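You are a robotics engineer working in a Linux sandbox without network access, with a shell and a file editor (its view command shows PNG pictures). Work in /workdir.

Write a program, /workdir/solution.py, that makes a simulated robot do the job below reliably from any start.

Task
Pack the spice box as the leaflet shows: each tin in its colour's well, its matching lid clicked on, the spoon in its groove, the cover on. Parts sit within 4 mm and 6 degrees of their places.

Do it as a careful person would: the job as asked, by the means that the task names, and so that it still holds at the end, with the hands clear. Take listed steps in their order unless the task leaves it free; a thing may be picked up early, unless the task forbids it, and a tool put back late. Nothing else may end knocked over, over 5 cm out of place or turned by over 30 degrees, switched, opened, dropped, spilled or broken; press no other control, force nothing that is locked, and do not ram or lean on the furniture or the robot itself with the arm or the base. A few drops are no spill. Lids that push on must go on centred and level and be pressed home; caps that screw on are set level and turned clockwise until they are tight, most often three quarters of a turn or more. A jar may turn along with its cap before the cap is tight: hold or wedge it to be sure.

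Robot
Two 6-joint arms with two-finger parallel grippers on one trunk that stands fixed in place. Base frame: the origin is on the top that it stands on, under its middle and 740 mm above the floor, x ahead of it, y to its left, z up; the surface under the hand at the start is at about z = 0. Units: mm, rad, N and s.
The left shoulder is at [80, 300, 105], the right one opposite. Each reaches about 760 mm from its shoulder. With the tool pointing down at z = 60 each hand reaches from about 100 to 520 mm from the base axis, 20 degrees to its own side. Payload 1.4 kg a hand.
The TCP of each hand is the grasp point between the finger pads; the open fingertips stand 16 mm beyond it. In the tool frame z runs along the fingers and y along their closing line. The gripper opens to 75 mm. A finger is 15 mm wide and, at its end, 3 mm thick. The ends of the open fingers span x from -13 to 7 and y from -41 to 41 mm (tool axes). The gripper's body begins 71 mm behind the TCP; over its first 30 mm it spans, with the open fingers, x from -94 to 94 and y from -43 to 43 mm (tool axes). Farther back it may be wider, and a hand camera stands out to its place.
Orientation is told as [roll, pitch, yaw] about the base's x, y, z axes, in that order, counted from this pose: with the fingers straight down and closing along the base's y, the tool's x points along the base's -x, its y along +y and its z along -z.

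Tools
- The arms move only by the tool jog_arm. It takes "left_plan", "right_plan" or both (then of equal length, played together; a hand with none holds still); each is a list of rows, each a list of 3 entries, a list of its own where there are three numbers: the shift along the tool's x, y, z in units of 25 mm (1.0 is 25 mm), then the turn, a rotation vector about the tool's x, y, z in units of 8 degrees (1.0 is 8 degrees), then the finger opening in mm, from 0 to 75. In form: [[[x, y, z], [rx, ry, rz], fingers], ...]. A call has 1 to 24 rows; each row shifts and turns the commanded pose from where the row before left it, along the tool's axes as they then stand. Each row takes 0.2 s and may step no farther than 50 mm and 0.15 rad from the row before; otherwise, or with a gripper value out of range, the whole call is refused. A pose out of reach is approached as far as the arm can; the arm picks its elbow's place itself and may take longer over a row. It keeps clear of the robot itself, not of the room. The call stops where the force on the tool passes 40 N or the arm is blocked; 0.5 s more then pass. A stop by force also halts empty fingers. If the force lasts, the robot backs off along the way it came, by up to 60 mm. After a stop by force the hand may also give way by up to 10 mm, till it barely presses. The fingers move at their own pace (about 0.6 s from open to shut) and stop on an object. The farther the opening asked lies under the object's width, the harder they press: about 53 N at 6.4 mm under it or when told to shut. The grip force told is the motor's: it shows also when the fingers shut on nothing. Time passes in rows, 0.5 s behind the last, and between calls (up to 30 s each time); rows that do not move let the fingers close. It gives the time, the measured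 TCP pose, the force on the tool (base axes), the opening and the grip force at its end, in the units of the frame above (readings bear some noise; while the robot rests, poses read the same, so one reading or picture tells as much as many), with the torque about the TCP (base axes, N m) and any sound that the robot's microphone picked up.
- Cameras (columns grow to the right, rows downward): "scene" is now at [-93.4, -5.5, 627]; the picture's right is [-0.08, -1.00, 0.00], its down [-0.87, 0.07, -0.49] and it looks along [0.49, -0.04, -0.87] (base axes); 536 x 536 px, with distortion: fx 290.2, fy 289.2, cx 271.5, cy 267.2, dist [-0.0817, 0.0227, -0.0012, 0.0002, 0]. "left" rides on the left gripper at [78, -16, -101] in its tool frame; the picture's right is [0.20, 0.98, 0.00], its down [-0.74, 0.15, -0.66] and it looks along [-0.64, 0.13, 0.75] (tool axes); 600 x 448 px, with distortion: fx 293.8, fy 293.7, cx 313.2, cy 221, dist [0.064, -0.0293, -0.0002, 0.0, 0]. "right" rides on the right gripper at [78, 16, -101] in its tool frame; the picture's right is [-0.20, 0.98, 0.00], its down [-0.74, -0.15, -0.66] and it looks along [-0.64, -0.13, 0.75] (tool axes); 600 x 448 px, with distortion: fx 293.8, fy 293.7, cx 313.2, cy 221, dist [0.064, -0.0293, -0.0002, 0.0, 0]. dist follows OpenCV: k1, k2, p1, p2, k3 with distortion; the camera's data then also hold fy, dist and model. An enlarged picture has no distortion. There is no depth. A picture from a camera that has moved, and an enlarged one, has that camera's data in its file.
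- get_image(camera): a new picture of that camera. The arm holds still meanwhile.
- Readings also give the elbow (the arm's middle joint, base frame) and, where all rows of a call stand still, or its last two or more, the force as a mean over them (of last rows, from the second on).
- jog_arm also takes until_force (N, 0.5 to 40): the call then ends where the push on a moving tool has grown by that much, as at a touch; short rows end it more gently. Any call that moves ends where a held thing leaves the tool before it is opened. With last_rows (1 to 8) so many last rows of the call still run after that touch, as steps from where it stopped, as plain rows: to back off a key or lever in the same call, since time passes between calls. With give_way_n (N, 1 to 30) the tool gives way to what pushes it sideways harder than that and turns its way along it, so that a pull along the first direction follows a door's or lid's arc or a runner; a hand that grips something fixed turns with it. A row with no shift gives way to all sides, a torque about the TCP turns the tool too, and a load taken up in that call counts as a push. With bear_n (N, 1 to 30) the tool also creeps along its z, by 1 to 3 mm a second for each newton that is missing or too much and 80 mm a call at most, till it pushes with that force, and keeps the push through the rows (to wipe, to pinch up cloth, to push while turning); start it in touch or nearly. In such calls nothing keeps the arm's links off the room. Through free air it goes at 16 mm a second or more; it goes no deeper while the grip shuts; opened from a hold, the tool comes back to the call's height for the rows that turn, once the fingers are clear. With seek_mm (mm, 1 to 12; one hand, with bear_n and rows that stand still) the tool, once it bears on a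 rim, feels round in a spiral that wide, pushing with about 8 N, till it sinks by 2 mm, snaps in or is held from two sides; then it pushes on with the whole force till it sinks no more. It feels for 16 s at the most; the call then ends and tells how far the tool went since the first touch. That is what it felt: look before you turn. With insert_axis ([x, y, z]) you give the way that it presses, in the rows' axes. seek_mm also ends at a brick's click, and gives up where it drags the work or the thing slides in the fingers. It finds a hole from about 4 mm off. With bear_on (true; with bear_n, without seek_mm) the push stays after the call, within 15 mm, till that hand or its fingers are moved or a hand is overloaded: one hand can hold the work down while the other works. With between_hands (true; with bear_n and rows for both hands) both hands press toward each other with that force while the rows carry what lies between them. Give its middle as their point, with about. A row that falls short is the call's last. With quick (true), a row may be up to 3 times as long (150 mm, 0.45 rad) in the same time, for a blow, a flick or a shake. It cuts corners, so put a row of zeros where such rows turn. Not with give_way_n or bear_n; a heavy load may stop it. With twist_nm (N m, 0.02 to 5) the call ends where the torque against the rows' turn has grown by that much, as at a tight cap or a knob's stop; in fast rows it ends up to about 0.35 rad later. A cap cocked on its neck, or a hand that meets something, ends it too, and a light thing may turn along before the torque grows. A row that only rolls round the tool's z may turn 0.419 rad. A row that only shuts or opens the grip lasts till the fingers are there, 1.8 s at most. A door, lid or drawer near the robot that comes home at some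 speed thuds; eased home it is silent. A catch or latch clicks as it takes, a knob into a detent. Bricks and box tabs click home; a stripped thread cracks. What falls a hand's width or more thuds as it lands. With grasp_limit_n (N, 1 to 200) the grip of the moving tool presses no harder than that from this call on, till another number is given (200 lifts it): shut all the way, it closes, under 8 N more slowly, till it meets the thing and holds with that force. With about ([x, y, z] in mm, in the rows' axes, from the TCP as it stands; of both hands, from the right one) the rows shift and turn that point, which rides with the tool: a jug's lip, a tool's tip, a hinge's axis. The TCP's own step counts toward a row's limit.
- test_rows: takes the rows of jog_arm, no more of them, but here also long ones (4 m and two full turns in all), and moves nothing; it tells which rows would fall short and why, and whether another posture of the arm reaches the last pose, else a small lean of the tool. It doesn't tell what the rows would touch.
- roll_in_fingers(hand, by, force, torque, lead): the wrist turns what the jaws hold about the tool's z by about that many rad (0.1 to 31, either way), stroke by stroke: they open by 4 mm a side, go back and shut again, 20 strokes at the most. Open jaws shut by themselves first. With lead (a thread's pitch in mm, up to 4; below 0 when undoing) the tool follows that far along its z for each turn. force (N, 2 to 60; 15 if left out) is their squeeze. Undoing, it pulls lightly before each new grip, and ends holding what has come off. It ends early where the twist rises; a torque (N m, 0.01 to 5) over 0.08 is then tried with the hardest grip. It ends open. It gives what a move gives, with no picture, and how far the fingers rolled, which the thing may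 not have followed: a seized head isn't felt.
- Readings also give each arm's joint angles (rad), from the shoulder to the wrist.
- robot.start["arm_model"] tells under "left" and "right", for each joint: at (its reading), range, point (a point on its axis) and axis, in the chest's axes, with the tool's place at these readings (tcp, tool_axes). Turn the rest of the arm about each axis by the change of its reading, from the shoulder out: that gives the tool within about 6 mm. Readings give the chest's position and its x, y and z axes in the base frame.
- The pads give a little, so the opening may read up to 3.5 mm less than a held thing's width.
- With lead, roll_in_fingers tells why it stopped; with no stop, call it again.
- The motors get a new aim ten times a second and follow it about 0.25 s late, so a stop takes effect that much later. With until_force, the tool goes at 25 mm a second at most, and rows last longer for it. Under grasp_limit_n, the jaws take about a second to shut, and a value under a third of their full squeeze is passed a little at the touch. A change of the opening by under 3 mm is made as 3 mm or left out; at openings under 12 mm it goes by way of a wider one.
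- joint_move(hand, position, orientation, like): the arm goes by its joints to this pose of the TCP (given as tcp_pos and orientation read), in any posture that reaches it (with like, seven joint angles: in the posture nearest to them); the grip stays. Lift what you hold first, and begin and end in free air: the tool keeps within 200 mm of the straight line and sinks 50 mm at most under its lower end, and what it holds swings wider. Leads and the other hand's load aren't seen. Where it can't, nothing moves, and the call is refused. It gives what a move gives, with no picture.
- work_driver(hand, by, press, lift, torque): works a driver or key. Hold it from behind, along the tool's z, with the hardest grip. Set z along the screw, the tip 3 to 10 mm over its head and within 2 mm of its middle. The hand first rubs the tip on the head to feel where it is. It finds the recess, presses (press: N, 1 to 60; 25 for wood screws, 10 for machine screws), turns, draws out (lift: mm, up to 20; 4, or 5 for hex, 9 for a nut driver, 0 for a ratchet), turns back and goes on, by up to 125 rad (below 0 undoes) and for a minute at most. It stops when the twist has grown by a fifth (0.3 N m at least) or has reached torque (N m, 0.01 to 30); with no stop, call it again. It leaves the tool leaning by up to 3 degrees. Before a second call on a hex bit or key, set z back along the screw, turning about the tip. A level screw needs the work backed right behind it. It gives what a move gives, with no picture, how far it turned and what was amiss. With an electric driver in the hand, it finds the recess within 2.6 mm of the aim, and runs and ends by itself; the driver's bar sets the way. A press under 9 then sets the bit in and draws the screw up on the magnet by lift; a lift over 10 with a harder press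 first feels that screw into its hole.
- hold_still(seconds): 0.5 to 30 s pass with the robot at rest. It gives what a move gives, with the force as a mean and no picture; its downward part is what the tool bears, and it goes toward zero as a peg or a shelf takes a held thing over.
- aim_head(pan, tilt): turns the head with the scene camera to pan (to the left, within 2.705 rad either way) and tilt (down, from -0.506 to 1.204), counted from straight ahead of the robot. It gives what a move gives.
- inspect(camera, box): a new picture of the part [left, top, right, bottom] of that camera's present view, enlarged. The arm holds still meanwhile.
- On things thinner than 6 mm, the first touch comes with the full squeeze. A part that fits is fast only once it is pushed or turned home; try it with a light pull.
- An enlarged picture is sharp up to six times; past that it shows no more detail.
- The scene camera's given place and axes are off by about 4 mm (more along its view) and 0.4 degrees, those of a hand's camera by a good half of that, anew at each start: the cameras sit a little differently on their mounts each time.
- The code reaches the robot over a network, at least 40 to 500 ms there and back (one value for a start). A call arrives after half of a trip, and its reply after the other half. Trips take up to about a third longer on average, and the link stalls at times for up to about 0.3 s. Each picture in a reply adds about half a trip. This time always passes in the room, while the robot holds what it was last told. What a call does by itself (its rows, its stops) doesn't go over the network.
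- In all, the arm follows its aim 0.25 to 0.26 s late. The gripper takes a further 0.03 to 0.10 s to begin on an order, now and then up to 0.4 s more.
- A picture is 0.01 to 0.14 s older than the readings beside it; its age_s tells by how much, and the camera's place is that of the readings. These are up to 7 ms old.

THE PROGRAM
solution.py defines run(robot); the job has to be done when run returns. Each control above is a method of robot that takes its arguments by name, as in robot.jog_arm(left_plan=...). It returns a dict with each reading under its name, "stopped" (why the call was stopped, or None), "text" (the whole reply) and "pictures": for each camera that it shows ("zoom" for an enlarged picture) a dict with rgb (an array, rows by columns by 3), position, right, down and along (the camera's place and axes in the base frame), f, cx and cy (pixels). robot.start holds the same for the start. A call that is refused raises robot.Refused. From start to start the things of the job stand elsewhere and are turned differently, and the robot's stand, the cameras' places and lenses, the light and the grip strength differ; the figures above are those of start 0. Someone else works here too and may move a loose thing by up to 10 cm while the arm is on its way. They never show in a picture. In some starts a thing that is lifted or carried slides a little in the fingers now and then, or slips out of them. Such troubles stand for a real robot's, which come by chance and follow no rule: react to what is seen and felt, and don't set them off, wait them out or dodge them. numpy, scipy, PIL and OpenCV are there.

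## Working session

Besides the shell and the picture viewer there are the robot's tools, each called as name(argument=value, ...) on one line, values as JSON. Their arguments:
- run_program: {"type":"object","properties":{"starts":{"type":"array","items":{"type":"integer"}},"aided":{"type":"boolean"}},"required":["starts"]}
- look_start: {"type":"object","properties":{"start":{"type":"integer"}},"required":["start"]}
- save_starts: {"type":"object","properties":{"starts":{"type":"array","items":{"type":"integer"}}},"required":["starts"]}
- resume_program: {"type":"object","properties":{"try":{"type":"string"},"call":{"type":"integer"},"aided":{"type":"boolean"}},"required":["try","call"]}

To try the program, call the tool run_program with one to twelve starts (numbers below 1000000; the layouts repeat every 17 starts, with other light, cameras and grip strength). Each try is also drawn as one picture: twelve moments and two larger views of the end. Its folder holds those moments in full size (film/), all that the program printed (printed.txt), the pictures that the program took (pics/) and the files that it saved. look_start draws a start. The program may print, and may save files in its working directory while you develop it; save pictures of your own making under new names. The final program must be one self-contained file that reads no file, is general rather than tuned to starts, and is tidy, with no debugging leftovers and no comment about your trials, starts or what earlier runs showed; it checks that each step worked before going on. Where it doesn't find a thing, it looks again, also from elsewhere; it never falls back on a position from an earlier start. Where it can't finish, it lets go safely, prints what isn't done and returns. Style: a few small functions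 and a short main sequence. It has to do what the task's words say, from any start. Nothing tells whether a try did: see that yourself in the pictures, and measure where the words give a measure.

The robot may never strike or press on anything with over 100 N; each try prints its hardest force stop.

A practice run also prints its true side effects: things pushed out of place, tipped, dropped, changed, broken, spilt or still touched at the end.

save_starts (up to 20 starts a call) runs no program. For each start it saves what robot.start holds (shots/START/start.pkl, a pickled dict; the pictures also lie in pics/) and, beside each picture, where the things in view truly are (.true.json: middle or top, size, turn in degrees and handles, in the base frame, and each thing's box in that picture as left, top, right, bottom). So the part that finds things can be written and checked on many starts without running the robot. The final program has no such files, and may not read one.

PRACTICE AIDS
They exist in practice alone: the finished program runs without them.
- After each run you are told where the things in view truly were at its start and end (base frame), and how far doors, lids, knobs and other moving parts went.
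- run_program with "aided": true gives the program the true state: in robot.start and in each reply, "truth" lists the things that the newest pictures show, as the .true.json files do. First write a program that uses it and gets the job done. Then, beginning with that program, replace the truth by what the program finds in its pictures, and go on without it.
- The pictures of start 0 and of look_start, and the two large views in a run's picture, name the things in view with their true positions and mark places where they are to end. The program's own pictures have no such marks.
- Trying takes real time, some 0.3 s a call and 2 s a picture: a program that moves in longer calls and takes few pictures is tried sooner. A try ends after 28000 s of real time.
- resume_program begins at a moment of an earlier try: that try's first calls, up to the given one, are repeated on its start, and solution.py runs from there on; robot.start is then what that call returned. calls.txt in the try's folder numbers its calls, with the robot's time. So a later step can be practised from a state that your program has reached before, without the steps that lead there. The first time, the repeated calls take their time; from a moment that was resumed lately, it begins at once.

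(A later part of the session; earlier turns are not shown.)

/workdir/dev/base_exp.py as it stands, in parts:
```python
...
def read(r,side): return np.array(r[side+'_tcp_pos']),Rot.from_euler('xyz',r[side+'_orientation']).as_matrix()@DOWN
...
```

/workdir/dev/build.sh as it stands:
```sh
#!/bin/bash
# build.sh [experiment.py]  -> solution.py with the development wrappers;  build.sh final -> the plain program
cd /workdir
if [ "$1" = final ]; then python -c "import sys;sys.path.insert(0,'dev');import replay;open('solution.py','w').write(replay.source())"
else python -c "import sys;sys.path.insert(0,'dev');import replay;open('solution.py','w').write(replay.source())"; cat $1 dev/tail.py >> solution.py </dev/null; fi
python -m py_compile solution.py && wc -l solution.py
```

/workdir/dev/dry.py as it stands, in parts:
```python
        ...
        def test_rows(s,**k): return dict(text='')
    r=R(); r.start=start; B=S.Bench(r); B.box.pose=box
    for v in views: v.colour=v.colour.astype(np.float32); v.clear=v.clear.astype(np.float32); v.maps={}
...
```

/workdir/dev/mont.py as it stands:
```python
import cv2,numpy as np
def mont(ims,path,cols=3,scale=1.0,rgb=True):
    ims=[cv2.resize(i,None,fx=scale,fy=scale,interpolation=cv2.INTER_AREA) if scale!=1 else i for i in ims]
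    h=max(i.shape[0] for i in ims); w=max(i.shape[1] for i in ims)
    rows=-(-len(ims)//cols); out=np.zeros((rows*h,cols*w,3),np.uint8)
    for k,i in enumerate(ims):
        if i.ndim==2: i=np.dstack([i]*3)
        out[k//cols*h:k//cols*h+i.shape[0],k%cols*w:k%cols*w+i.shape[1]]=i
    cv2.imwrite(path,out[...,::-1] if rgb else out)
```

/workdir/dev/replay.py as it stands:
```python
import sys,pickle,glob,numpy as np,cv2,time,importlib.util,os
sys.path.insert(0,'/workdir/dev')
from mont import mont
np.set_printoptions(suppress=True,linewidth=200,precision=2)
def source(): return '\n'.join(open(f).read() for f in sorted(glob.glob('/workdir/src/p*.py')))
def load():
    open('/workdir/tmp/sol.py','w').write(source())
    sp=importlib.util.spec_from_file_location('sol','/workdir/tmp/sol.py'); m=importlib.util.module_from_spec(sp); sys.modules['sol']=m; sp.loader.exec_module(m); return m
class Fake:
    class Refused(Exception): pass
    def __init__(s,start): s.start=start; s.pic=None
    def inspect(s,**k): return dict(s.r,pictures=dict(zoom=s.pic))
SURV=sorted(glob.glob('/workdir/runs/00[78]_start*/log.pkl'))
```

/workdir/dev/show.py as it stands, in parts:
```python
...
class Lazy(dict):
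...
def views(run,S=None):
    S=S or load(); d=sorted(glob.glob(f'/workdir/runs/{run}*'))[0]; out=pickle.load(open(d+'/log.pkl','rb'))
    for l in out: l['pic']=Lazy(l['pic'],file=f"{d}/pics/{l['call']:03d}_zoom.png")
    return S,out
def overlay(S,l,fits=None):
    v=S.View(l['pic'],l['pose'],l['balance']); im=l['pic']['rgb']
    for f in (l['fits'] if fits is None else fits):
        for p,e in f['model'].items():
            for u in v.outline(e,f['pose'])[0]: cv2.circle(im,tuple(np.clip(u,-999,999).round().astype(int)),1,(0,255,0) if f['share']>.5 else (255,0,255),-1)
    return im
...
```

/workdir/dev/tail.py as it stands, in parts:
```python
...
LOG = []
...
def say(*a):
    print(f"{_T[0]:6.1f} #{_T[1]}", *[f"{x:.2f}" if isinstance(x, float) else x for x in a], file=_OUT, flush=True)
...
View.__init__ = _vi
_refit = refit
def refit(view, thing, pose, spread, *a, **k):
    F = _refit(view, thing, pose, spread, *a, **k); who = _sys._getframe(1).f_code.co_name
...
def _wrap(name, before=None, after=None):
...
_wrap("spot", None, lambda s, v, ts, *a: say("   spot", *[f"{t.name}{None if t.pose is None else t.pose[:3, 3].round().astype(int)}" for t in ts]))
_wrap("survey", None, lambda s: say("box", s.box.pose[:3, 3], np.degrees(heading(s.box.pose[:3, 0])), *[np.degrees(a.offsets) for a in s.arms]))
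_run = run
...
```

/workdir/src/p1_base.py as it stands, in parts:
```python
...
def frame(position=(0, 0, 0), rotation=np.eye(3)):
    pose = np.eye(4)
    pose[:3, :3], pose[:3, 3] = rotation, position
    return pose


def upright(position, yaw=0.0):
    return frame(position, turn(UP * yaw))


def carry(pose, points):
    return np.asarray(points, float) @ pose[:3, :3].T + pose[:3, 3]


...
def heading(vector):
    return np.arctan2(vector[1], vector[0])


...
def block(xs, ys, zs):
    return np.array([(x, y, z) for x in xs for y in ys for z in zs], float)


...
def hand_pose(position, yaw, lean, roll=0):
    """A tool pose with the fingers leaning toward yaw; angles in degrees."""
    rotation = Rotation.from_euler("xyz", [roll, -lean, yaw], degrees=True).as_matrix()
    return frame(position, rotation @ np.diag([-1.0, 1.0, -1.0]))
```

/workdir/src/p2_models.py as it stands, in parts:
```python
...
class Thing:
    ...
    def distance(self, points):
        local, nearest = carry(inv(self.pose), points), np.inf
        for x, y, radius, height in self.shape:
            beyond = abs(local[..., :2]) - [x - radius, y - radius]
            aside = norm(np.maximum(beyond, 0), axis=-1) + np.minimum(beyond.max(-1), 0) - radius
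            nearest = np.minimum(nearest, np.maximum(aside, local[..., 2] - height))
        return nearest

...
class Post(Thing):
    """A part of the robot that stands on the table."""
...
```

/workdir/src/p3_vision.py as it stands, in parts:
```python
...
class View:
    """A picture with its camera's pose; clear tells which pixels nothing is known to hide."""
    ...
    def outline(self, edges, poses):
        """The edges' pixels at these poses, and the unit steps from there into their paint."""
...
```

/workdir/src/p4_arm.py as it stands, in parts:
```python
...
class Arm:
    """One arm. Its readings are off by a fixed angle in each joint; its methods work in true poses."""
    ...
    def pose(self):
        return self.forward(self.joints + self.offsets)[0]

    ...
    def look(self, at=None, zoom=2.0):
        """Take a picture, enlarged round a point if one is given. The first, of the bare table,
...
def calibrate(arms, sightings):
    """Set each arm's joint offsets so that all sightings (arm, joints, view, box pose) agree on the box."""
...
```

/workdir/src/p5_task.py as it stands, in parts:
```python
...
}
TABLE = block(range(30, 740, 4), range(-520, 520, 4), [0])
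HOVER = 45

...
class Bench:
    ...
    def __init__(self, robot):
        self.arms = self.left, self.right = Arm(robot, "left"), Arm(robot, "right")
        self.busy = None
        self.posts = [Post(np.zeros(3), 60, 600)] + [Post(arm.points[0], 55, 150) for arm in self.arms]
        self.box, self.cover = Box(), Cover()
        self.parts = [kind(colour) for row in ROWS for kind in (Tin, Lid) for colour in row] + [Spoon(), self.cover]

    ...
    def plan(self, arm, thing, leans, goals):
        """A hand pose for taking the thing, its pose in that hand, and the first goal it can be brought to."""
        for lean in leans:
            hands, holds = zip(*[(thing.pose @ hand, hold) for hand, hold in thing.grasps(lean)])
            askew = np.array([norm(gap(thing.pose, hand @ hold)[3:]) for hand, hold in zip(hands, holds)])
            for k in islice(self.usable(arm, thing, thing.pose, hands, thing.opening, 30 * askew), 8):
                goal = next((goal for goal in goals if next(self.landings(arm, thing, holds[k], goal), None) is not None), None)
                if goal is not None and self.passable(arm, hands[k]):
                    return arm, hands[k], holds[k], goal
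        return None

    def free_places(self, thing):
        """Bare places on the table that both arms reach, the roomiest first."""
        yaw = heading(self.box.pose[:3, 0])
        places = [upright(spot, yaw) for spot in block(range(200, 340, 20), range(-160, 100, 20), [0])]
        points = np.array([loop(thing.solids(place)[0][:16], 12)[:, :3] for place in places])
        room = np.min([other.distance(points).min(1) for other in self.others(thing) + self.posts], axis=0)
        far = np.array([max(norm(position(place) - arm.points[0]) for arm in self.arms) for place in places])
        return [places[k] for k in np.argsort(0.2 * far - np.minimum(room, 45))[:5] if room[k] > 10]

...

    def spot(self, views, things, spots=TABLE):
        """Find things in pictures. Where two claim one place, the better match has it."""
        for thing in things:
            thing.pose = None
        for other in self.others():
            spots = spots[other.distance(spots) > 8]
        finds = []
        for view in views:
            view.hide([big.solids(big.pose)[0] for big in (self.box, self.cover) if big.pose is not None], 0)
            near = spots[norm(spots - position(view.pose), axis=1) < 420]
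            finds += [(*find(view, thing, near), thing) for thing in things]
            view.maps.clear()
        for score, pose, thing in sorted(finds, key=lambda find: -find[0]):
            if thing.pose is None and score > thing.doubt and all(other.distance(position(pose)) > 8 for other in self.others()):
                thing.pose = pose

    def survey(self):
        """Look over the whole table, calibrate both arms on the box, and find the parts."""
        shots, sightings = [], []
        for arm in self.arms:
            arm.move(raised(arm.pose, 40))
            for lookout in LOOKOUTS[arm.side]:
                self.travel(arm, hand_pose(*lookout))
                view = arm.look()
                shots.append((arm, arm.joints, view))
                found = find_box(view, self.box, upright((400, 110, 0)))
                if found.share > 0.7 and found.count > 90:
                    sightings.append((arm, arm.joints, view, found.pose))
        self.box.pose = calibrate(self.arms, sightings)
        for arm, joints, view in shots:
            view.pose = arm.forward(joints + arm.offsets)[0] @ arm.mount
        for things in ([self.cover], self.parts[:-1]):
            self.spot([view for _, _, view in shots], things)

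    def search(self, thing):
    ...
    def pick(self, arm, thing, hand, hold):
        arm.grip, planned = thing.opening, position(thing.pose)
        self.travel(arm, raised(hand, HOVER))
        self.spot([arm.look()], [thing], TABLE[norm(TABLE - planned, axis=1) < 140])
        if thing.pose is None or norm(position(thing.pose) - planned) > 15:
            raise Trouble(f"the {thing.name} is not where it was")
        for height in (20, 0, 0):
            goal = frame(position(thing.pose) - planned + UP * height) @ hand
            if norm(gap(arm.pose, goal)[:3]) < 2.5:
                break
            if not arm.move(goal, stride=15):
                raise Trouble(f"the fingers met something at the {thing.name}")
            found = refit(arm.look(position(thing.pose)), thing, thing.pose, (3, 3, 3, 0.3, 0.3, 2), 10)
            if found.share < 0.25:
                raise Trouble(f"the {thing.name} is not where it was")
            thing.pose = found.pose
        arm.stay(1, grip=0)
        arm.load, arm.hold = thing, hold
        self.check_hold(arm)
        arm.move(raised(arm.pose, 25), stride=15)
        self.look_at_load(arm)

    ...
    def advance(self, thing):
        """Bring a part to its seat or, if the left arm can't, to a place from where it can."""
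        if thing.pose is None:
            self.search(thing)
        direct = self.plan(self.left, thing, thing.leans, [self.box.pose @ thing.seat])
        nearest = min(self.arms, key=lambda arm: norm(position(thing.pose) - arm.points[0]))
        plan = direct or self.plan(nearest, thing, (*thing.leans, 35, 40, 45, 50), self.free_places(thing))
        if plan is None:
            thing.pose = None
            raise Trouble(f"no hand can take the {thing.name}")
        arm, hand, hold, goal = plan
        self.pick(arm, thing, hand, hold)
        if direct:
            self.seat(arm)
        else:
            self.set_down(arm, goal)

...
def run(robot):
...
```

run_program(starts=[3])

```text
start 3: the program ran to its end; ended at 46 s after 368 calls; force stops 0; side effects: none; picture: runs/012_start3/film.png
truly, at the start (base frame, mm): spice box middle [396.0, 108.0, 14.0], turned -89.0 degrees; yellow turmeric tin middle [347.0, 273.0, 20.0], turned -90.0 degrees; black pepper tin middle [340.0, -391.0, 20.0], turned -85.0 degrees; red chilli tin middle [442.0, 385.0, 20.0], turned -114.0 degrees; green fennel tin middle [228.0, 280.0, 20.0], turned -110.0 degrees; white salt tin middle [407.0, -388.0, 20.0], turned -93.0 degrees; brown cumin tin middle [359.0, 370.0, 20.0], turned -103.0 degrees; orange sambar tin middle [218.0, -366.0, 20.0], turned -99.0 degrees; purple mustard tin middle [442.0, 290.0, 20.0], turned -76.0 degrees; blue dal tin middle [241.0, 380.0, 20.0], turned -99.0 degrees; spice spoon middle [560.0, 170.0, 10.0], turned -76.0 degrees; spice box cover middle [399.0, -238.0, 40.0], turned -88.0 degrees; yellow tin lid middle [184.0, 207.0, 12.0], turned 12.0 degrees; black tin lid middle [491.0, -72.0, 12.0], turned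 22.0 degrees; red tin lid middle [512.0, 273.0, 12.0], turned 0.0 degrees; green tin lid middle [102.0, -107.0, 12.0], turned 34.0 degrees
truly, at the end (base frame, mm): spice box middle [396.0, 108.0, 14.0], turned -89.0 degrees; yellow turmeric tin middle [347.0, 273.0, 20.0], turned -90.0 degrees; black pepper tin middle [340.0, -391.0, 20.0], turned -85.0 degrees; red chilli tin middle [442.0, 385.0, 20.0], turned -114.0 degrees; green fennel tin middle [228.0, 280.0, 20.0], turned -110.0 degrees; white salt tin middle [407.0, -388.0, 20.0], turned -93.0 degrees; brown cumin tin middle [359.0, 370.0, 20.0], turned -103.0 degrees; orange sambar tin middle [218.0, -366.0, 20.0], turned -99.0 degrees; purple mustard tin middle [442.0, 290.0, 20.0], turned -76.0 degrees; blue dal tin middle [241.0, 380.0, 20.0], turned -99.0 degrees; spice spoon middle [560.0, 170.0, 10.0], turned -76.0 degrees; spice box cover middle [399.0, -238.0, 40.0], turned -88.0 degrees; yellow tin lid middle [184.0, 207.0, 12.0], turned 12.0 degrees; black tin lid middle [491.0, -72.0, 12.0], turned 22.0 degrees; red tin lid middle [512.0, 273.0, 12.0], turned 0.0 degrees; green tin lid middle [102.0, -107.0, 12.0], turned 34.0 degrees
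```

```bash
cd /workdir && grep ROW runs/012_start3/out.txt | cut -d' ' -f4- ; grep test_rows runs/012_start3/out.txt | sed 's/.*test_rows//' | sed 's/[0-9.]\+/N/g' | sort | uniq -c | sort -rn | head -5; python -c "
import pickle,numpy as np
m=pickle.load(open('shots/3/start.pkl','rb'))['arm_model']['right']; print(np.round(m['point']),np.round(m['axis'],2),m['at'],m['tcp'])"
```

```text
1.4 #16 ROW (150, -268) -20 xxxOOOOxxxxxxxx
1.4 #31 ROW (150, -268) -10 xxxxOOxxxxxxxxx
1.4 #46 ROW (150, -268)   0 xxxxxOxxxxxxxxx
1.4 #61 ROW (150, -268)  10 xxxxxxxxxxxxxxx
1.4 #74 ROW (150, -268)  20 .xxxxxxxxxxxxx.
1.4 #89 ROW (155, -400) -20 xxOOOOOOOOOOOOO
1.4 #104 ROW (155, -400) -10 xOOOOOOOOOOOOOO
1.4 #117 ROW (155, -400)   0 ..OOOOOxxxOOOOO
1.4 #130 ROW (155, -400)  10 ..OOOOxxxxOOOOO
1.4 #143 ROW (155, -400)  20 ..OOOOxxxxOOOOO
1.4 #158 ROW (185, -300) -20 xOOOOOOOOOOOOOx
1.4 #173 ROW (185, -300) -10 xOOOOOOxxxOOOOx
1.4 #188 ROW (185, -300)   0 xOxOOOOxxxOOxOx
1.4 #203 ROW (185, -300)  10 xxxxOOxxxxOxxxx
1.4 #218 ROW (185, -300)  20 OOxxxOxxxxxxxxx
1.4 #233 ROW (215, -300) -20 OOOOOOOOOOOOOOO
1.4 #248 ROW (215, -300) -10 OOOOOOOOOOOOOOO
1.4 #263 ROW (215, -300)   0 OOOOOOOxxOOOOOO
1.4 #278 ROW (215, -300)  10 OOOOOOOxxxOOOOO
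1.4 #293 ROW (215, -300)  20 OOOOOOxxxxOOOOO
1.4 #308 ROW (245, -300) -20 OOOOOOOOOOOOOOO
1.4 #323 ROW (245, -300) -10 OOOOOOOOOOOOOOO
1.4 #338 ROW (245, -300)   0 OOOOOOOOOOOOOOO
1.4 #353 ROW (245, -300)  10 OOOOOOOOOOOOOOO
1.4 #368 ROW (245, -300)  20 OOOOOOOxxOOOOOO
     27  right hand would fall short: row N (row N: the arm would meet the robot's body; short by N mm and N rad; no clear posture reaches the last pose f
     26  right hand would fall short: row N (row N: the arm would meet the robot's body; short by N mm and N rad; no clear posture reaches the last pose
     12  right hand would fall short: row N, N (row N: the arm would meet the robot's body; short by N mm and N rad; no clear posture reaches the last po
     10  right hand would fall short: row N, N, N, N (row N: the arm would meet the robot's body; short by N mm and N rad; no clear posture reaches 
      7  right hand would fall short: row N, N, N (row N: the arm would meet the robot's body; short by N mm and N rad; no clear posture reaches the 
[[  60. -300.  -41.]
 [  80. -300.    0.]
 [  80. -300.    0.]
 [ 193. -299.  238.]
 [ 445. -296.  259.]
 [ 483. -296.  184.]
 [ 443. -296.  149.]] [[ 0.    0.    1.  ]
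 [-0.01  1.    0.  ]
 [ 0.    0.    0.  ]
 [-0.01  1.    0.  ]
 [-0.01  1.    0.  ]
 [-1.   -0.01  0.02]
 [-0.02  0.01 -1.  ]] [0.00942, 0.44384, 0.0, 1.28718, 1.42908, 1.56259, 0.00908] [396.3, -295.1, 19.2]
```

```bash
cd /workdir && cat > tmp/t9.py <<'E'
import sys; sys.path.insert(0,'dev')
from replay import *
import re
S=load()
class R: start=pickle.load(open('shots/3/start.pkl','rb'))
A=S.Arm(R,'right'); out=A.outline(64); P=S.Post(A.points[0],55,250)
for l in open('runs/012_start3/out.txt'):
    m=re.search(r'ROW \((\S+), (\S+)\) +(\S+) (\S+)',l)
    if not m: continue
    p=(int(m[1]),int(m[2])); lean=int(m[3]); b=np.degrees(S.heading(np.array([*p,0])-A.points[0])); o=''
    for dy,c in zip(range(-105,106,15),m[4]):
        h=S.upright((*p,30))@S.hand_pose((0,0,0),b+dy,lean)@S.frame(-S.UP*13)
        o+=f'{P.distance(S.carry(h,out)).min():4.0f}{c}'
    print(p,f'{lean:3}',o)
E
python tmp/t9.py
```

```text
(150, -268) -20  -20x -10x   0x   9O  14O   0O -10O -14x -17x -23x -17x  -4x   0x -10x -20x
(150, -268) -10  -16x -16x  -7x   4x   7O  -7O -25x -35x -37x -37x -19x  -4x  -7x -16x -16x
(150, -268)   0   -8x -16x -16x  -8x  -4x  -6O -30x -53x -48x -36x -19x  -8x -16x -16x  -8x
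(150, -268)  10  -13x -10x -20x -19x -17x -22x -29x -43x -43x -39x -18x -19x -20x -10x -13x
(150, -268)  20  -15.  -5x -17x -27x -27x -36x -41x -50x -48x -37x -27x -27x -17x  -5x -15.
(155, -400) -20   22x  29x  39O  51O  51O  39O  31O  28O  23O  19O  23O  34O  39O  29O  22O
(155, -400) -10   26x  26O  32O  43O  45O  26O  13O   7O   3O   2O  14O  33O  32O  26O  26O
(155, -400)   0   27.  26.  26O  32O  38O  18O  -2O -11x -15x -10x  11O  32O  26O  26O  27O
(155, -400)  10   25.  29.  22O  22O  24O  14O -15x -32x -36x -18x  12O  22O  22O  29O  25O
(155, -400)  20   24.  34.  21O  15O  13O   5O -20x -49x -51x -18x  11O  15O  21O  34O  24O
(185, -300) -20   10x  17O  27O  38O  39O  27O  18O  15O  11O   6O  11O  22O  27O  17O  10x
(185, -300) -10   14x  14O  20O  31O  34O  15O   1O  -6x -10x -10x   3O  22O  20O  14O  14x
(185, -300)   0   15x  14O  13x  20O  25O   9O -13O -24x -28x -21x   2O  20O  13x  14O  15x
(185, -300)  10   13x  17x   9x  10x  11O   7O -22x -45x -49x -24x   2O  10x   9x  17x  13x
(185, -300)  20   12O  22O   9x   2x   0x  -7O -23x -51x -54x -24x   0x   2x   9x  22x  12x
(215, -300) -20   39O  46O  56O  67O  67O  56O  48O  45O  40O  36O  40O  50O  56O  46O  39O
(215, -300) -10   43O  43O  49O  60O  60O  42O  29O  24O  20O  19O  30O  48O  49O  43O  43O
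(215, -300)   0   43O  43O  43O  49O  55O  32O  14O   6x   2x   6O  24O  49O  43O  43O  43O
(215, -300)  10   41O  46O  39O  40O  41O  25O  -2O -15x -19x  -5x  23O  40O  39O  46O  41O
(215, -300)  20   39O  50O  38O  32O  30O  22O -11x -32x -35x  -9x  23O  32O  38O  50O  39O
(245, -300) -20   69O  75O  85O  96O  96O  85O  78O  75O  70O  66O  70O  79O  85O  75O  69O
(245, -300) -10   72O  73O  79O  89O  87O  70O  59O  54O  49O  49O  58O  75O  79O  73O  72O
(245, -300)   0   71O  73O  73O  78O  81O  59O  42O  36O  31O  35O  51O  74O  73O  73O  71O
(245, -300)  10   69O  75O  69O  69O  71O  48O  25O  15O  11O  21O  45O  69O  69O  75O  69O
(245, -300)  20   67O  79O  67O  62O  59O  42O  12O  -2x  -6x  12O  44O  62O  67O  79O  67O
```

```bash
cd /workdir && python - <<'E'
s=open('src/p5_task.py').read()
s=s.replace("Post(arm.points[0], 55, 150)","Post(arm.points[0], 45, 250)")
s=s.replace("(*thing.leans, 35, 40, 45, 50)","(*thing.leans, 35, 0, 40, -10, 45, -20, 50)")
s=s.replace("30 * askew), 8)","30 * askew), 10)")
open('src/p5_task.py','w').write(s)
E
python dev/dry.py 4 | tail -12; dev/build.sh
```

```text
white lid   [512. 344.] left [ -0. -20.   4.] room 34  0.1s
green lid   [114. -64.] left [ -0. -20. -99.] room 17  0.1s
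blue tin    [250. 378.] left [  0. -20.  27.] room 29  0.1s
purple tin  [416. 259.] left [  0. -20. -10.] room 15  0.1s
orange tin  [ 151. -268.] right [ -0. -20. -66.] room 3 [200.   0.] 0.6s
orange tin  [200.   0.] left [ -0. -20. -70.] room 24  0.1s
blue lid    [168.  99.] left [ -0. -20. -58.] room 52  0.1s
purple lid  [583. 286.] left [  0. -20.   1.] room 35  0.1s
orange lid  [664. 251.] left [  0. -35.  -5.] room 31 [200. -40.] 2.3s
orange lid  [200. -40.] left [ -0. -20. -70.] room 37  0.2s
spoon       [584. 175.] left [ 12. -36. -99.] room 39  0.2s
cover [ 399.28 -248.17   -0.79] NO PLAN
980 solution.py
```

run_program(starts=[3,11])

```text
start 3: the program ran to its end; ended at 351 s after 247 calls; force stops 0; side effects: none; picture: runs/013_start3/film.png
truly, at the start (base frame, mm): spice box middle [396.0, 108.0, 14.0], turned -89.0 degrees; yellow turmeric tin middle [347.0, 273.0, 20.0], turned -90.0 degrees; black pepper tin middle [340.0, -391.0, 20.0], turned -85.0 degrees; red chilli tin middle [442.0, 385.0, 20.0], turned -114.0 degrees; green fennel tin middle [228.0, 280.0, 20.0], turned -110.0 degrees; white salt tin middle [407.0, -388.0, 20.0], turned -93.0 degrees; brown cumin tin middle [359.0, 370.0, 20.0], turned -103.0 degrees; orange sambar tin middle [218.0, -366.0, 20.0], turned -99.0 degrees; purple mustard tin middle [442.0, 290.0, 20.0], turned -76.0 degrees; blue dal tin middle [241.0, 380.0, 20.0], turned -99.0 degrees; spice spoon middle [560.0, 170.0, 10.0], turned -76.0 degrees; spice box cover middle [399.0, -238.0, 40.0], turned -88.0 degrees; yellow tin lid middle [184.0, 207.0, 12.0], turned 12.0 degrees; black tin lid middle [491.0, -72.0, 12.0], turned 22.0 degrees; red tin lid middle [512.0, 273.0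, 12.0], turned 0.0 degrees; green tin lid middle [102.0, -107.0, 12.0], turned 34.0 degrees
truly, at the end (base frame, mm): spice box middle [396.0, 108.0, 14.0], turned -89.0 degrees; yellow turmeric tin middle [347.0, 273.0, 20.0], turned -90.0 degrees; black pepper tin middle [340.0, -391.0, 20.0], turned -85.0 degrees; red chilli tin middle [474.0, 51.0, 28.0], turned -158.0 degrees; green fennel tin middle [228.0, 280.0, 20.0], turned -110.0 degrees; white salt tin middle [407.0, -388.0, 20.0], turned -93.0 degrees; brown cumin tin middle [359.0, 370.0, 20.0], turned -103.0 degrees; orange sambar tin middle [218.0, -366.0, 20.0], turned -99.0 degrees; purple mustard tin middle [442.0, 290.0, 20.0], turned -76.0 degrees; blue dal tin middle [241.0, 380.0, 20.0], turned -99.0 degrees; spice spoon middle [560.0, 170.0, 10.0], turned -76.0 degrees; spice box cover middle [399.0, -238.0, 40.0], turned -88.0 degrees; yellow tin lid middle [184.0, 207.0, 12.0], turned 12.0 degrees; black tin lid middle [491.0, -72.0, 12.0], turned 22.0 degrees; red tin lid middle [512.0, 273.0, 12.0], turned 0.0 degrees; green tin lid middle [102.0, -107.0, 12.0], turned 34.0 degrees
the black tin is not where it was
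the black tin is not where it was
the black tin is not where it was
the black tin is not where it was
the black tin is not where it was
the black tin is not where it was
Not packed: black tin, yellow tin, red lid, black lid, yellow lid, brown tin, white tin, green tin, brown lid, white lid, green lid, blue tin, purple tin, orange tin, blue lid, purple lid, orange lid, spoon, cover

start 11: the program ran to its end; ended at 316 s after 228 calls; force stops 0; side effects: none; picture: runs/013_start11/film.png
truly, at the start (base frame, mm): spice box middle [389.0, 104.0, 14.0], turned -90.0 degrees; yellow turmeric tin middle [357.0, 271.0, 20.0], turned -77.0 degrees; black pepper tin middle [339.0, -404.0, 20.0], turned -96.0 degrees; red chilli tin middle [432.0, 363.0, 20.0], turned -113.0 degrees; green fennel tin middle [234.0, 276.0, 20.0], turned -67.0 degrees; white salt tin middle [404.0, -397.0, 20.0], turned -87.0 degrees; brown cumin tin middle [341.0, 383.0, 20.0], turned -100.0 degrees; orange sambar tin middle [159.0, -267.0, 20.0], turned -119.0 degrees; purple mustard tin middle [424.0, 259.0, 20.0], turned -101.0 degrees; blue dal tin middle [259.0, 378.0, 20.0], turned -78.0 degrees; spice spoon middle [593.0, 173.0, 10.0], turned -104.0 degrees; spice box cover middle [408.0, -248.0, 40.0], turned -91.0 degrees; yellow tin lid middle [217.0, 177.0, 12.0], turned 0.0 degrees; black tin lid middle [454.0, -53.0, 12.0], turned -26.0 degrees; red tin lid middle [504.0, 267.0, 12.0], turned -5.0 degrees; green tin lid middle [121.0, -66.0, 12.0], turned -23.0 degrees
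truly, at the end (base frame, mm): spice box middle [389.0, 104.0, 14.0], turned -90.0 degrees; yellow turmeric tin middle [357.0, 271.0, 20.0], turned -77.0 degrees; black pepper tin middle [211.0, -29.0, 20.0], turned -15.0 degrees; red chilli tin middle [467.0, 44.0, 28.0], turned -156.0 degrees; green fennel tin middle [234.0, 276.0, 20.0], turned -67.0 degrees; white salt tin middle [404.0, -397.0, 20.0], turned -87.0 degrees; brown cumin tin middle [341.0, 383.0, 20.0], turned -100.0 degrees; orange sambar tin middle [159.0, -267.0, 20.0], turned -119.0 degrees; purple mustard tin middle [424.0, 259.0, 20.0], turned -101.0 degrees; blue dal tin middle [259.0, 378.0, 20.0], turned -78.0 degrees; spice spoon middle [593.0, 173.0, 10.0], turned -104.0 degrees; spice box cover middle [408.0, -248.0, 40.0], turned -91.0 degrees; yellow tin lid middle [217.0, 177.0, 12.0], turned 0.0 degrees; black tin lid middle [454.0, -53.0, 12.0], turned -26.0 degrees; red tin lid middle [504.0, 267.0, 12.0], turned -5.0 degrees; green tin lid middle [121.0, -66.0, 12.0], turned -23.0 degrees
the black tin is not where it was
the black tin is not where it was
the black tin is not where it was
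the black tin is not where it was
the black tin is not where it was
Not packed: black tin, yellow tin, red lid, black lid, yellow lid, brown tin, white tin, green tin, brown lid, white lid, green lid, blue tin, purple tin, orange tin, blue lid, purple lid, orange lid, spoon, cover
```

```bash
cd /workdir && for r in 013_start3 013_start11; do grep -v "move . travel" runs/$r/out.txt | sed -n '/box \[/,$p' | head -42 | cut -c1-250; echo; done; grep -n "spot" runs/013_start3/out.txt | head -2 | cut -c1-700
```

```text
  48.6 #35 box [384.5 106.1  -7.7] 1.14 [-0.1  0.9  1.1  1.3 -1.1  0. ] [ 0.2  0.8  0.1  0.9 -1.2  2.8]
  48.6 #35 == advance red tin [431.8 380.3  -6.1]
  68.7 #37   pick left red tin [427.5 379.1  36.1] yaw 16 lean 20 roll -0
  71.1 #39    spot red tin[432 384 -10]
  72.3 #40       move l pick [427.5 382.7  52.2] err [-0.7 -0.3 -0.6] [-0.   0.3 -0.3] F [-0.4, -0.6, 0.2] w 63.90
  72.3 #41       fit pick red tin v19 0.75/78 sc0.59 d [-0.7 -0.5  0.6] [0.  0.2 0.1] at [431.1 383.4  -9.4]
  73.6 #42       move l pick [426.8 382.2  32.8] err [-0.6 -0.2  0.9] [-0.   0.3  0.1] F [-1.1, 0.5, 1.5] w 63.90
  73.6 #43       fit pick red tin v20 0.70/73 sc0.60 d [-0.9 -0.7  0.2] [-0.   0.3  0.1] at [430.2 382.6  -9.3]
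  76.3 #45       move l pick [427.  381.9  58.7] err [ 0.4  0.3 -4.8] [-0.2  0.5 -0. ] F [-0.1, 0.2, -1.4] w 42.70
  76.3 #46       fit look_at_load red tin v21 0.76/64 sc0.37 d [-0.5  0.6 -1.2] [ 0.1 -0.1 -0.2] at [430.6 383.9  10.4]
  76.3 #46   seat red tin
  80.0 #49       fit look_at_load red tin v22 0.75/63 sc0.40 d [ 0.3  0.5 -0.2] [ 0.1 -0.4  0.5] at [463.2  47.   44.1]
  80.0 #49       fit find_box_again box v22 1.00/43 sc0.20 d [-0.6 -0.7 -0.4] [-0.  0. -0.] at [383.9 105.4  -8.1]
  81.1 #50       move l seat [458.1  48.6  78.3] err [-1.2  2.3 -6.2] [0.6 1.  0.3] F [1.3, -1.6, -0.5] w 42.70
  81.1 #51       fit look_at_load red tin v23 0.74/62 sc0.35 d [ 0.1  0.6 -0.2] [ 0.1  0.1 -0.1] at [460.3  50.4  28.4]
  81.1 #51       fit find_box_again box v23 0.78/40 sc0.22 d [0.4 0.  0.4] [-0.   0.   0.1] at [384.3 105.4  -7.7]
  82.1 #52       move l seat [458.3  48.9  70. ] err [ 0.8 -0.4 -0.5] [-0.   0.3  0. ] F [2.3, -0.6, 0.2] w 42.70
  82.1 #53       fit look_at_load red tin v24 0.74/62 sc0.35 d [-0.1  0.3 -0.1] [0.1 0.1 0.1] at [463.   46.9  25.6]
  82.1 #53       fit find_box_again box v24 0.78/38 sc0.22 d [-0.4 -0.6 -0.3] [-0.  0. -0.] at [383.9 104.8  -8. ]
  84.6 #54       move l seat [458.   48.3  39.6] err [0.1 0.4 2.5] [-0.2 -0.4  0.2] F [0.7, -0.4, 4.7] w 42.70
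  84.6 #54   let_go yaw -29 lean 20 roll -0 in box [ 0.4  0.3 -1.5] F [0.7, -0.4, 4.7]
  88.0 #56       move l let_go [458.2  49.5  87.3] err [ 2.4 -0.6 -0.4] [-0.1 -0.4  0. ] F [-2.6, 1.3, -0.4] w 54.60
  88.0 #57       fit find_box_again box v25 0.79/60 sc0.26 d [ 0.8  0.1 -0.7] [-0.1  0.1  0.1] at [384.7 104.9  -8.7]
  88.0 #57       fit confirm red tin v25 1.00/48 sc0.49 d [-1.3  0.7  0.6] [-0.2  0.7 -0. ] at [461.7  47.4  -0.2]
  88.0 #57 == advance black tin [ 325.7 -385.6   -5. ]
  92.1 #59   pick right black tin [ 323.4 -381.8   37.3] yaw -58 lean 20 roll -0
  95.1 #61    spot black tinNone
  95.1 #61 TROUBLE the black tin is not where it was
  95.1 #61 == advance black tin None
  95.1 #61   SEARCH black tin
 140.7 #95    spot black tin[ 326 -387   -5]
 140.7 #96   pick right black tin [ 323.2 -382.8   36.8] yaw -56 lean 20 roll -0
 145.2 #98    spot black tinNone
 145.2 #98 TROUBLE the black tin is not where it was
 145.2 #98 == advance black tin None
 145.2 #98   SEARCH black tin
 190.8 #132    spot black tin[ 326 -386   -5]
 190.8 #133   pick right black tin [ 323.9 -381.4   36.7] yaw -65 lean 20 roll -0
 195.4 #135    spot black tinNone
 195.4 #135 TROUBLE the black tin is not where it was
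 195.4 #135 == advance black tin None
 195.4 #135   SEARCH black tin

  48.5 #35 box [377.6  94.4  -4.5] -1.08 [ 1.1  0.9  0.2  1.4 -1.1  1.1] [-0.8  0.1  1.2  1.7 -0.8  1. ]
  48.5 #35 == advance red tin [424.6 350.6  -3.6]
  68.5 #37   pick left red tin [420.3 349.6  38.6] yaw 12 lean 20 roll 0
  70.7 #39    spot red tin[426 354  -7]
  71.9 #40       move l pick [421.8 353.3  55.3] err [-0.5 -0.7 -0.6] [-0.1  0.2 -0.3] F [0.2, -0.2, 0.3] w 64.00
  71.9 #41       fit pick red tin v19 0.77/80 sc0.50 d [-0.2  0.1  0.4] [ 0.   0.1 -0. ] at [425.9 354.4  -6.4]
  73.1 #42       move l pick [421.6 353.4  35.8] err [-0.2  0.4 -0.6] [-0.   0.2  0. ] F [0.8, -0.2, 0.8] w 64.00
  73.1 #43       fit pick red tin v20 0.75/78 sc0.50 d [-0.6 -0.5  0.1] [-0.   0.2 -0. ] at [425.3 353.9  -6.3]
  75.8 #45       move l pick [420.7 354.2  59.4] err [-1.2 -0.6 -3.9] [-0.2  0.7 -0.1] F [-0.4, -0.2, -1.0] w 42.20
  75.8 #46       fit look_at_load red tin v21 0.78/62 sc0.25 d [1.1 0.2 1. ] [-0.2 -0.3 -0.1] at [424.3 354.6  14.2]
  75.8 #46   seat red tin
  79.5 #49       fit look_at_load red tin v22 0.80/64 sc0.34 d [-0.8 -0.6  0.2] [0.2 0.  0. ] at [451.   31.7  47.1]
  79.5 #49       fit find_box_again box v22 0.94/45 sc0.20 d [-0.5 -0.8  0. ] [-0.1  0.1  0. ] at [377.1  93.6  -4.5]
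  80.6 #50       move l seat [448.2  34.6  79.9] err [-1.7  2.2 -5.9] [0.6 0.8 0.2] F [-0.3, -0.5, -0.4] w 42.20
  80.6 #51       fit look_at_load red tin v23 0.72/57 sc0.27 d [-0.4 -0.5  0.1] [-0.2  0.2  0.1] at [450.3  34.4  32.6]
  80.6 #51       fit find_box_again box v23 0.80/45 sc0.22 d [ 0.5  0.3 -0.1] [-0.1  0.1  0. ] at [377.6  93.9  -4.5]
  81.7 #52       move l seat [448.9  34.9  70.7] err [ 0.2  0.2 -0.7] [0.2 0.3 0.2] F [0.6, -1.2, -0.5] w 42.20
  81.7 #53       fit look_at_load red tin v24 0.74/58 sc0.24 d [-0.7  0.   0.7] [0.3 0.1 0.3] at [452.7  33.   29.4]
  81.7 #53       fit find_box_again box v24 0.81/44 sc0.21 d [-0.2 -0.4  0.1] [-0.   0.1 -0.1] at [377.4  93.5  -4.4]
  84.2 #54       move l seat [449.   34.2  40.5] err [0.8 0.8 3.1] [-0.1 -0.1  0.3] F [-0.6, 0.5, 4.5] w 42.20
  84.2 #54   let_go yaw -32 lean 20 roll 0 in box [ 0.9  0.7 -0.9] F [-0.6, 0.5, 4.5]
  87.9 #56       move l let_go [449.7  35.   88.9] err [1.1 0.2 2.7] [-0.3 -0.5  0.1] F [-1.0, 0.9, -0.3] w 54.20
  87.9 #57       fit find_box_again box v25 0.76/67 sc0.28 d [ 0.5  0.8 -0.8] [-0.1  0.1  0.2] at [377.9  94.3  -5.2]
  87.9 #57       fit confirm red tin v25 1.00/48 sc0.39 d [-0.5 -0.2  1.2] [-0.5  0.6 -0. ] at [453.4  32.9   4. ]
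  87.9 #57 == advance black tin [ 318.8 -405.8   -5.4]
  92.4 #59   pick right black tin [ 314.7 -404.1   36.8] yaw -22 lean 20 roll -0
  94.9 #61    spot black tin[ 320 -402   -6]
  96.1 #62       move r pick [ 315.6 -400.3   56.5] err [-0.9  0.2 -1.6] [-0.1  0.4 -0.1] F [0.0, 0.3, 1.1] w 64.00
  96.1 #63       fit pick black tin v27 0.74/77 sc0.54 d [-0.6  2.2  0.8] [-0.   0.3  0.1] at [ 319.  -399.8   -4.9]
  97.3 #64       move r pick [ 315.  -398.1   37.3] err [-0.4  0.7 -1. ] [ 0.1  0.  -0.1] F [0.6, -0.5, 0.1] w 64.00
  97.3 #65       fit pick black tin v28 0.74/77 sc0.50 d [-0.3  0.3  0.2] [ 0.2  0.4 -0.1] at [ 318.7 -399.6   -4.7]
 100.0 #67       move r pick [ 314.6 -397.7   61.2] err [-1.5  0.6 -2.5] [ 0.1  0.4 -0. ] F [-0.1, -0.4, -1.7] w 42.20
 100.0 #68       fit look_at_load black tin v29 0.57/46 sc0.48 d [ 0.9 -0.8  0.7] [0.3 0.6 0. ] at [ 317.8 -399.4   17.2]
 100.0 #68   set_down black tin [200. -40.   0.]
 104.8 #71       fit look_at_load black tin v30 0.59/47 sc0.40 d [-0.1  0.8 -0.3] [0.3 0.2 0.2] at [199.2 -40.3  43.6]
 106.2 #72       move r set_down [196.  -45.2  49.7] err [-0.8 -0.9 -1. ] [-0.3  0.2  0. ] F [-0.3, -0.1, -0.1] w 42.20
 107.4 #73       move r set_down [196.  -45.2  38.7] err [ 0.2 -0.2 -0.5] [-0.3  0.2 -0.1] F [-0.7, 0.4, -0.9] w 42.20
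 107.4 #73   let_go yaw 59 lean 20 roll -0 in box [-252.7 -137.5   -6.3] F [-0.7, 0.4, -0.9]
 110.0 #75       move r let_go [196.6 -44.5  82.3] err [ 0.1 -0.6  0.5] [-0.1  0.2  0. ] F [0.4, 1.6, -1.2] w 54.20
 110.0 #75 == advance black tin [200. -40.   0.]
 113.5 #77   pick left black tin [198.5 -35.8  42.2] yaw -71 lean 20 roll 0
 117.9 #79    spot black tinNone

20:  48.6 #35    spot cover[ 386 -241   -7]
21:  48.6 #35    spot red tin[432 380  -6] black tin[ 326 -386   -5] yellow tin[338 272  -7] red lid[499 273  -4] black lid[481 -75 -11] yellow lid[174 204  -7] brown tin[348 368  -7] white tin[ 390 -387    0] green tin[217 279  -5] brown lid[ 467 -387   -6] white lid[504 373  -2] green lid[  94 -114   -3] blue tinNone purple tin[432 287  -7] orange tin[ 204 -361   -3] blue lid[198 108  -7] purple lidNone orange lidNone spoon[545 171  -5]
```

```bash
cd /workdir && python - <<'E'
s=open('src/p5_task.py').read()
s=s.replace("TABLE = block(range(30, 740, 4), range(-520, 520, 4), [0])\n","")
s=s.replace('''        self.busy = None
''','''        self.busy, self.table = None, None
''')
s=s.replace("block(range(200, 340, 20), range(-160, 100, 20), [0])","block(range(200, 340, 20), range(-160, 100, 20), self.table[:1, 2])")
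s=s.replace('''    def spot(self, views, things, spots=TABLE):
        """Find things in pictures. Where two claim one place, the better match has it."""
''','''    def spot(self, views, things, middle=0, radius=np.inf):
        """Find things in pictures. Where two claim one place, the better match has it."""
        spots = self.table[norm(self.table - middle, axis=1) < radius]
''')
s=s.replace("self.spot([arm.look()], [thing], TABLE[norm(TABLE - planned, axis=1) < 140])","self.spot([arm.look()], [thing], planned, 140)")
s=s.replace('''        self.box.pose = calibrate(self.arms, sightings)
''','''        self.box.pose = calibrate(self.arms, sightings)
        self.table = block(range(30, 740, 4), range(-520, 520, 4), [self.box.pose[2, 3]])
''')
open('src/p5_task.py','w').write(s)
s=open('dev/tail.py').read()
s=s.replace('''_refit = refit
''','''_look = Arm.look
def _lk(s, *a, **k):
    v = _look(s, *a, **k); LOG[v.id].update(clear=cv2.imencode(".png", np.uint8(v.clear))[1], side=s.side, joints=s.joints, hand=s.pose, width=s.width, who=_sys._getframe(1).f_code.co_name); return v
Arm.look = _lk
_refit = refit
''')
s=s.replace('''_wrap("survey", None, lambda s: say(''','''_wrap("survey", None, lambda s: LOG[0].update(box=s.box.pose, offsets=[a.offsets for a in s.arms], mounts=[a.mount for a in s.arms], found={t.name: t.pose for t in s.parts}) or say(''')
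open('dev/tail.py','w').write(s)
s=open('dev/dry.py').read()
s=s.replace("B.box.pose=box","B.box.pose=box; B.table=S.block(range(30,740,4),range(-520,520,4),[box[2,3]])")
open('dev/dry.py','w').write(s)
E
python dev/show.py 013_start3 5 6 7 8 t95.1 013_start11 t117.9
```

```text
[ WARN:0@0.577] global loadsave.cpp:275 findDecoder imread_('/workdir/runs/013_start3/pics/015_zoom.png'): can't open/read file: check file path/integrity
Traceback (most recent call last):
  File "/workdir/dev/show.py", line 22, in <module>
    im=overlay(S,L[i]); cv2.putText(im,f"{i} t{L[i]['t']:.0f}",(4,20),0,.7,(255,255,255),2); ims.append(im)
  File "/workdir/dev/show.py", line 11, in overlay
    v=S.View(l['pic'],l['pose'],l['balance']); im=l['pic']['rgb']
  File "/workdir/tmp/sol.py", line 303, in __init__
    colour = cv2.GaussianBlur(np.float32(picture["rgb"] / balance), (0, 0), 0.7)
                                         ~~~~~~~^^^^^^^
  File "/workdir/dev/show.py", line 5, in __missing__
    def __missing__(s,k): return cv2.imread(s['file'])[...,::-1].copy()
                                 ~~~~~~~~~~~~~~~~~~~~~^^^^^^^^^^
TypeError: 'NoneType' object is not subscriptable
```

View /workdir/tmp/a.png

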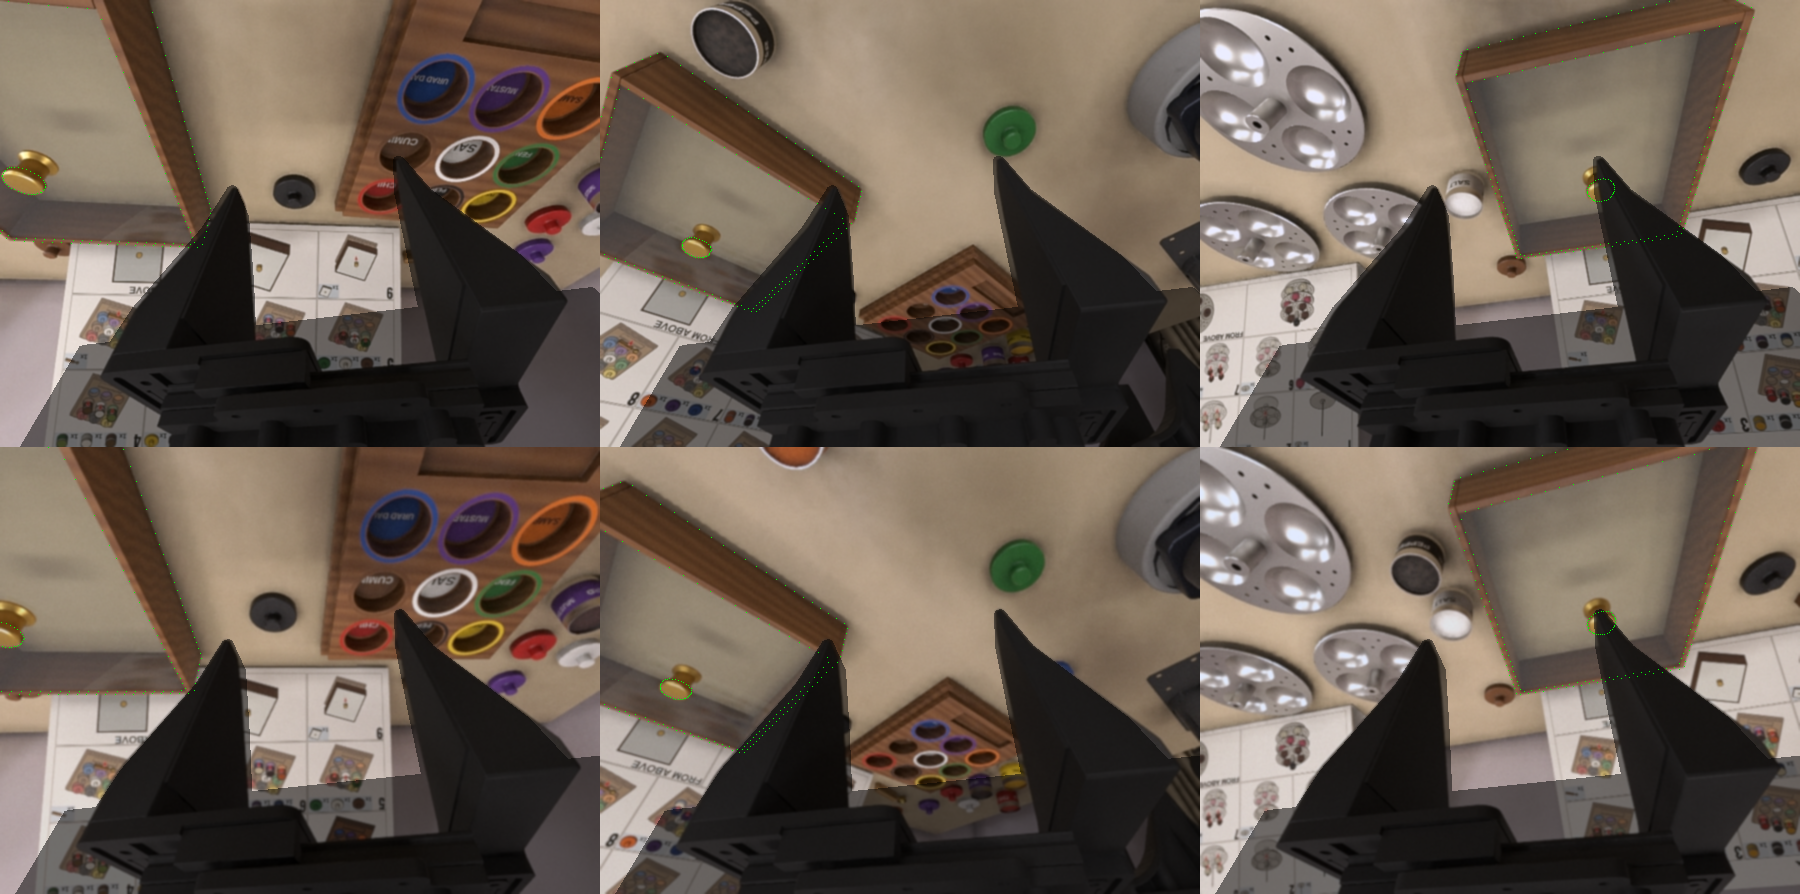

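```bash
cd /workdir && ls runs/013_start3/pics | grep png | tr '\n' ' ' | cut -c1-900; echo; head -24 runs/013_start3/calls.txt | tr '\n' ';'; ls runs/013_start3/pics | grep -c zoom.png; grep -c inspect runs/013_start3/calls.txt; python -c "
import pickle;L=pickle.load(open('runs/013_start3/log.pkl','rb'));print([l['call'] for l in L][:30])"
```

```text
000_left.png 000_right.png 000_scene.png 003_zoom.png 006_zoom.png 008_zoom.png 011_zoom.png 013_zoom.png 016_zoom.png 018_zoom.png 020_zoom.png 025_zoom.png 028_zoom.png 030_zoom.png 032_zoom.png 035_zoom.png 037_zoom.png 040_zoom.png 042_zoom.png 047_zoom.png 049_zoom.png 051_zoom.png 055_zoom.png 058_zoom.png 061_zoom.png 063_zoom.png 068_zoom.png 073_zoom.png 077_zoom.png 080_zoom.png 082_zoom.png 084_zoom.png 087_zoom.png 089_zoom.png 091_zoom.png 094_zoom.png 097_zoom.png 100_zoom.png 102_zoom.png 104_zoom.png 107_zoom.png 109_zoom.png 111_zoom.png 114_zoom.png 117_zoom.png 121_zoom.png 123_zoom.png 125_zoom.png 128_zoom.png 130_zoom.png 133_zoom.png 135_zoom.png 137_zoom.png 140_zoom.png 143_zoom.png 145_zoom.png 147_zoom.png 149_zoom.png 152_zoom.png 154_zoom.png 156_zoom.png 159_zoom.png 163_zoom.png 165_zoom.png 167_zoom.png 170_zoom.png 172_zoom.png 174_zoom.png 176_zoom.png 1

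1 1.0 s jog_arm;2 4.6 s jog_arm;3 4.7 s inspect;4 7.7 s jog_arm;5 7.8 s inspect;6 9.9 s jog_arm;7 9.9 s inspect;8 13.1 s jog_arm;9 13.2 s inspect;10 16.5 s jog_arm;11 16.6 s inspect;12 19.3 s jog_arm;13 19.4 s inspect;14 21.1 s jog_arm;15 21.2 s inspect;16 23.3 s jog_arm;17 23.4 s inspect;18 24.4 s jog_arm;19 25.6 s jog_arm;20 28.9 s jog_arm;21 28.9 s inspect;22 32.1 s jog_arm;23 32.2 s inspect;24 34.7 s jog_arm;110
110
[3, 3, 5, 7, 9, 11, 13, 15, 17, 21, 21, 23, 25, 27, 29, 31, 33, 35, 39, 41, 43, 46, 49, 51, 53, 57, 61, 64, 66, 68]
```

```bash
cd /workdir && python - <<'E'
s=open('dev/show.py').read()
s=s.replace('''    for l in out: l['pic']=Lazy(l['pic'],file=f"{d}/pics/{l['call']:03d}_zoom.png")
''','''    files=sorted(glob.glob(d+'/pics/*_zoom.png'),key=lambda f:int(os.path.basename(f).split('_')[0])); calls=sorted({l['call'] for l in out})
    for l in out: l['pic']=Lazy(l['pic'],file=files[calls.index(l['call'])-len(calls)])
''')
s=s.replace("def overlay",'''def view(S,l):
    v=S.View(l['pic'],l['pose'],l['balance'])
    if 'clear' in l: v.clear=np.float32(cv2.imdecode(l['clear'],0))
    return v
def overlay''')
open('dev/show.py','w').write(s)
E
python dev/show.py 013_start3 5 6 7 8 t95.1 013_start11 t117.9
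```

```text
(no output)
```

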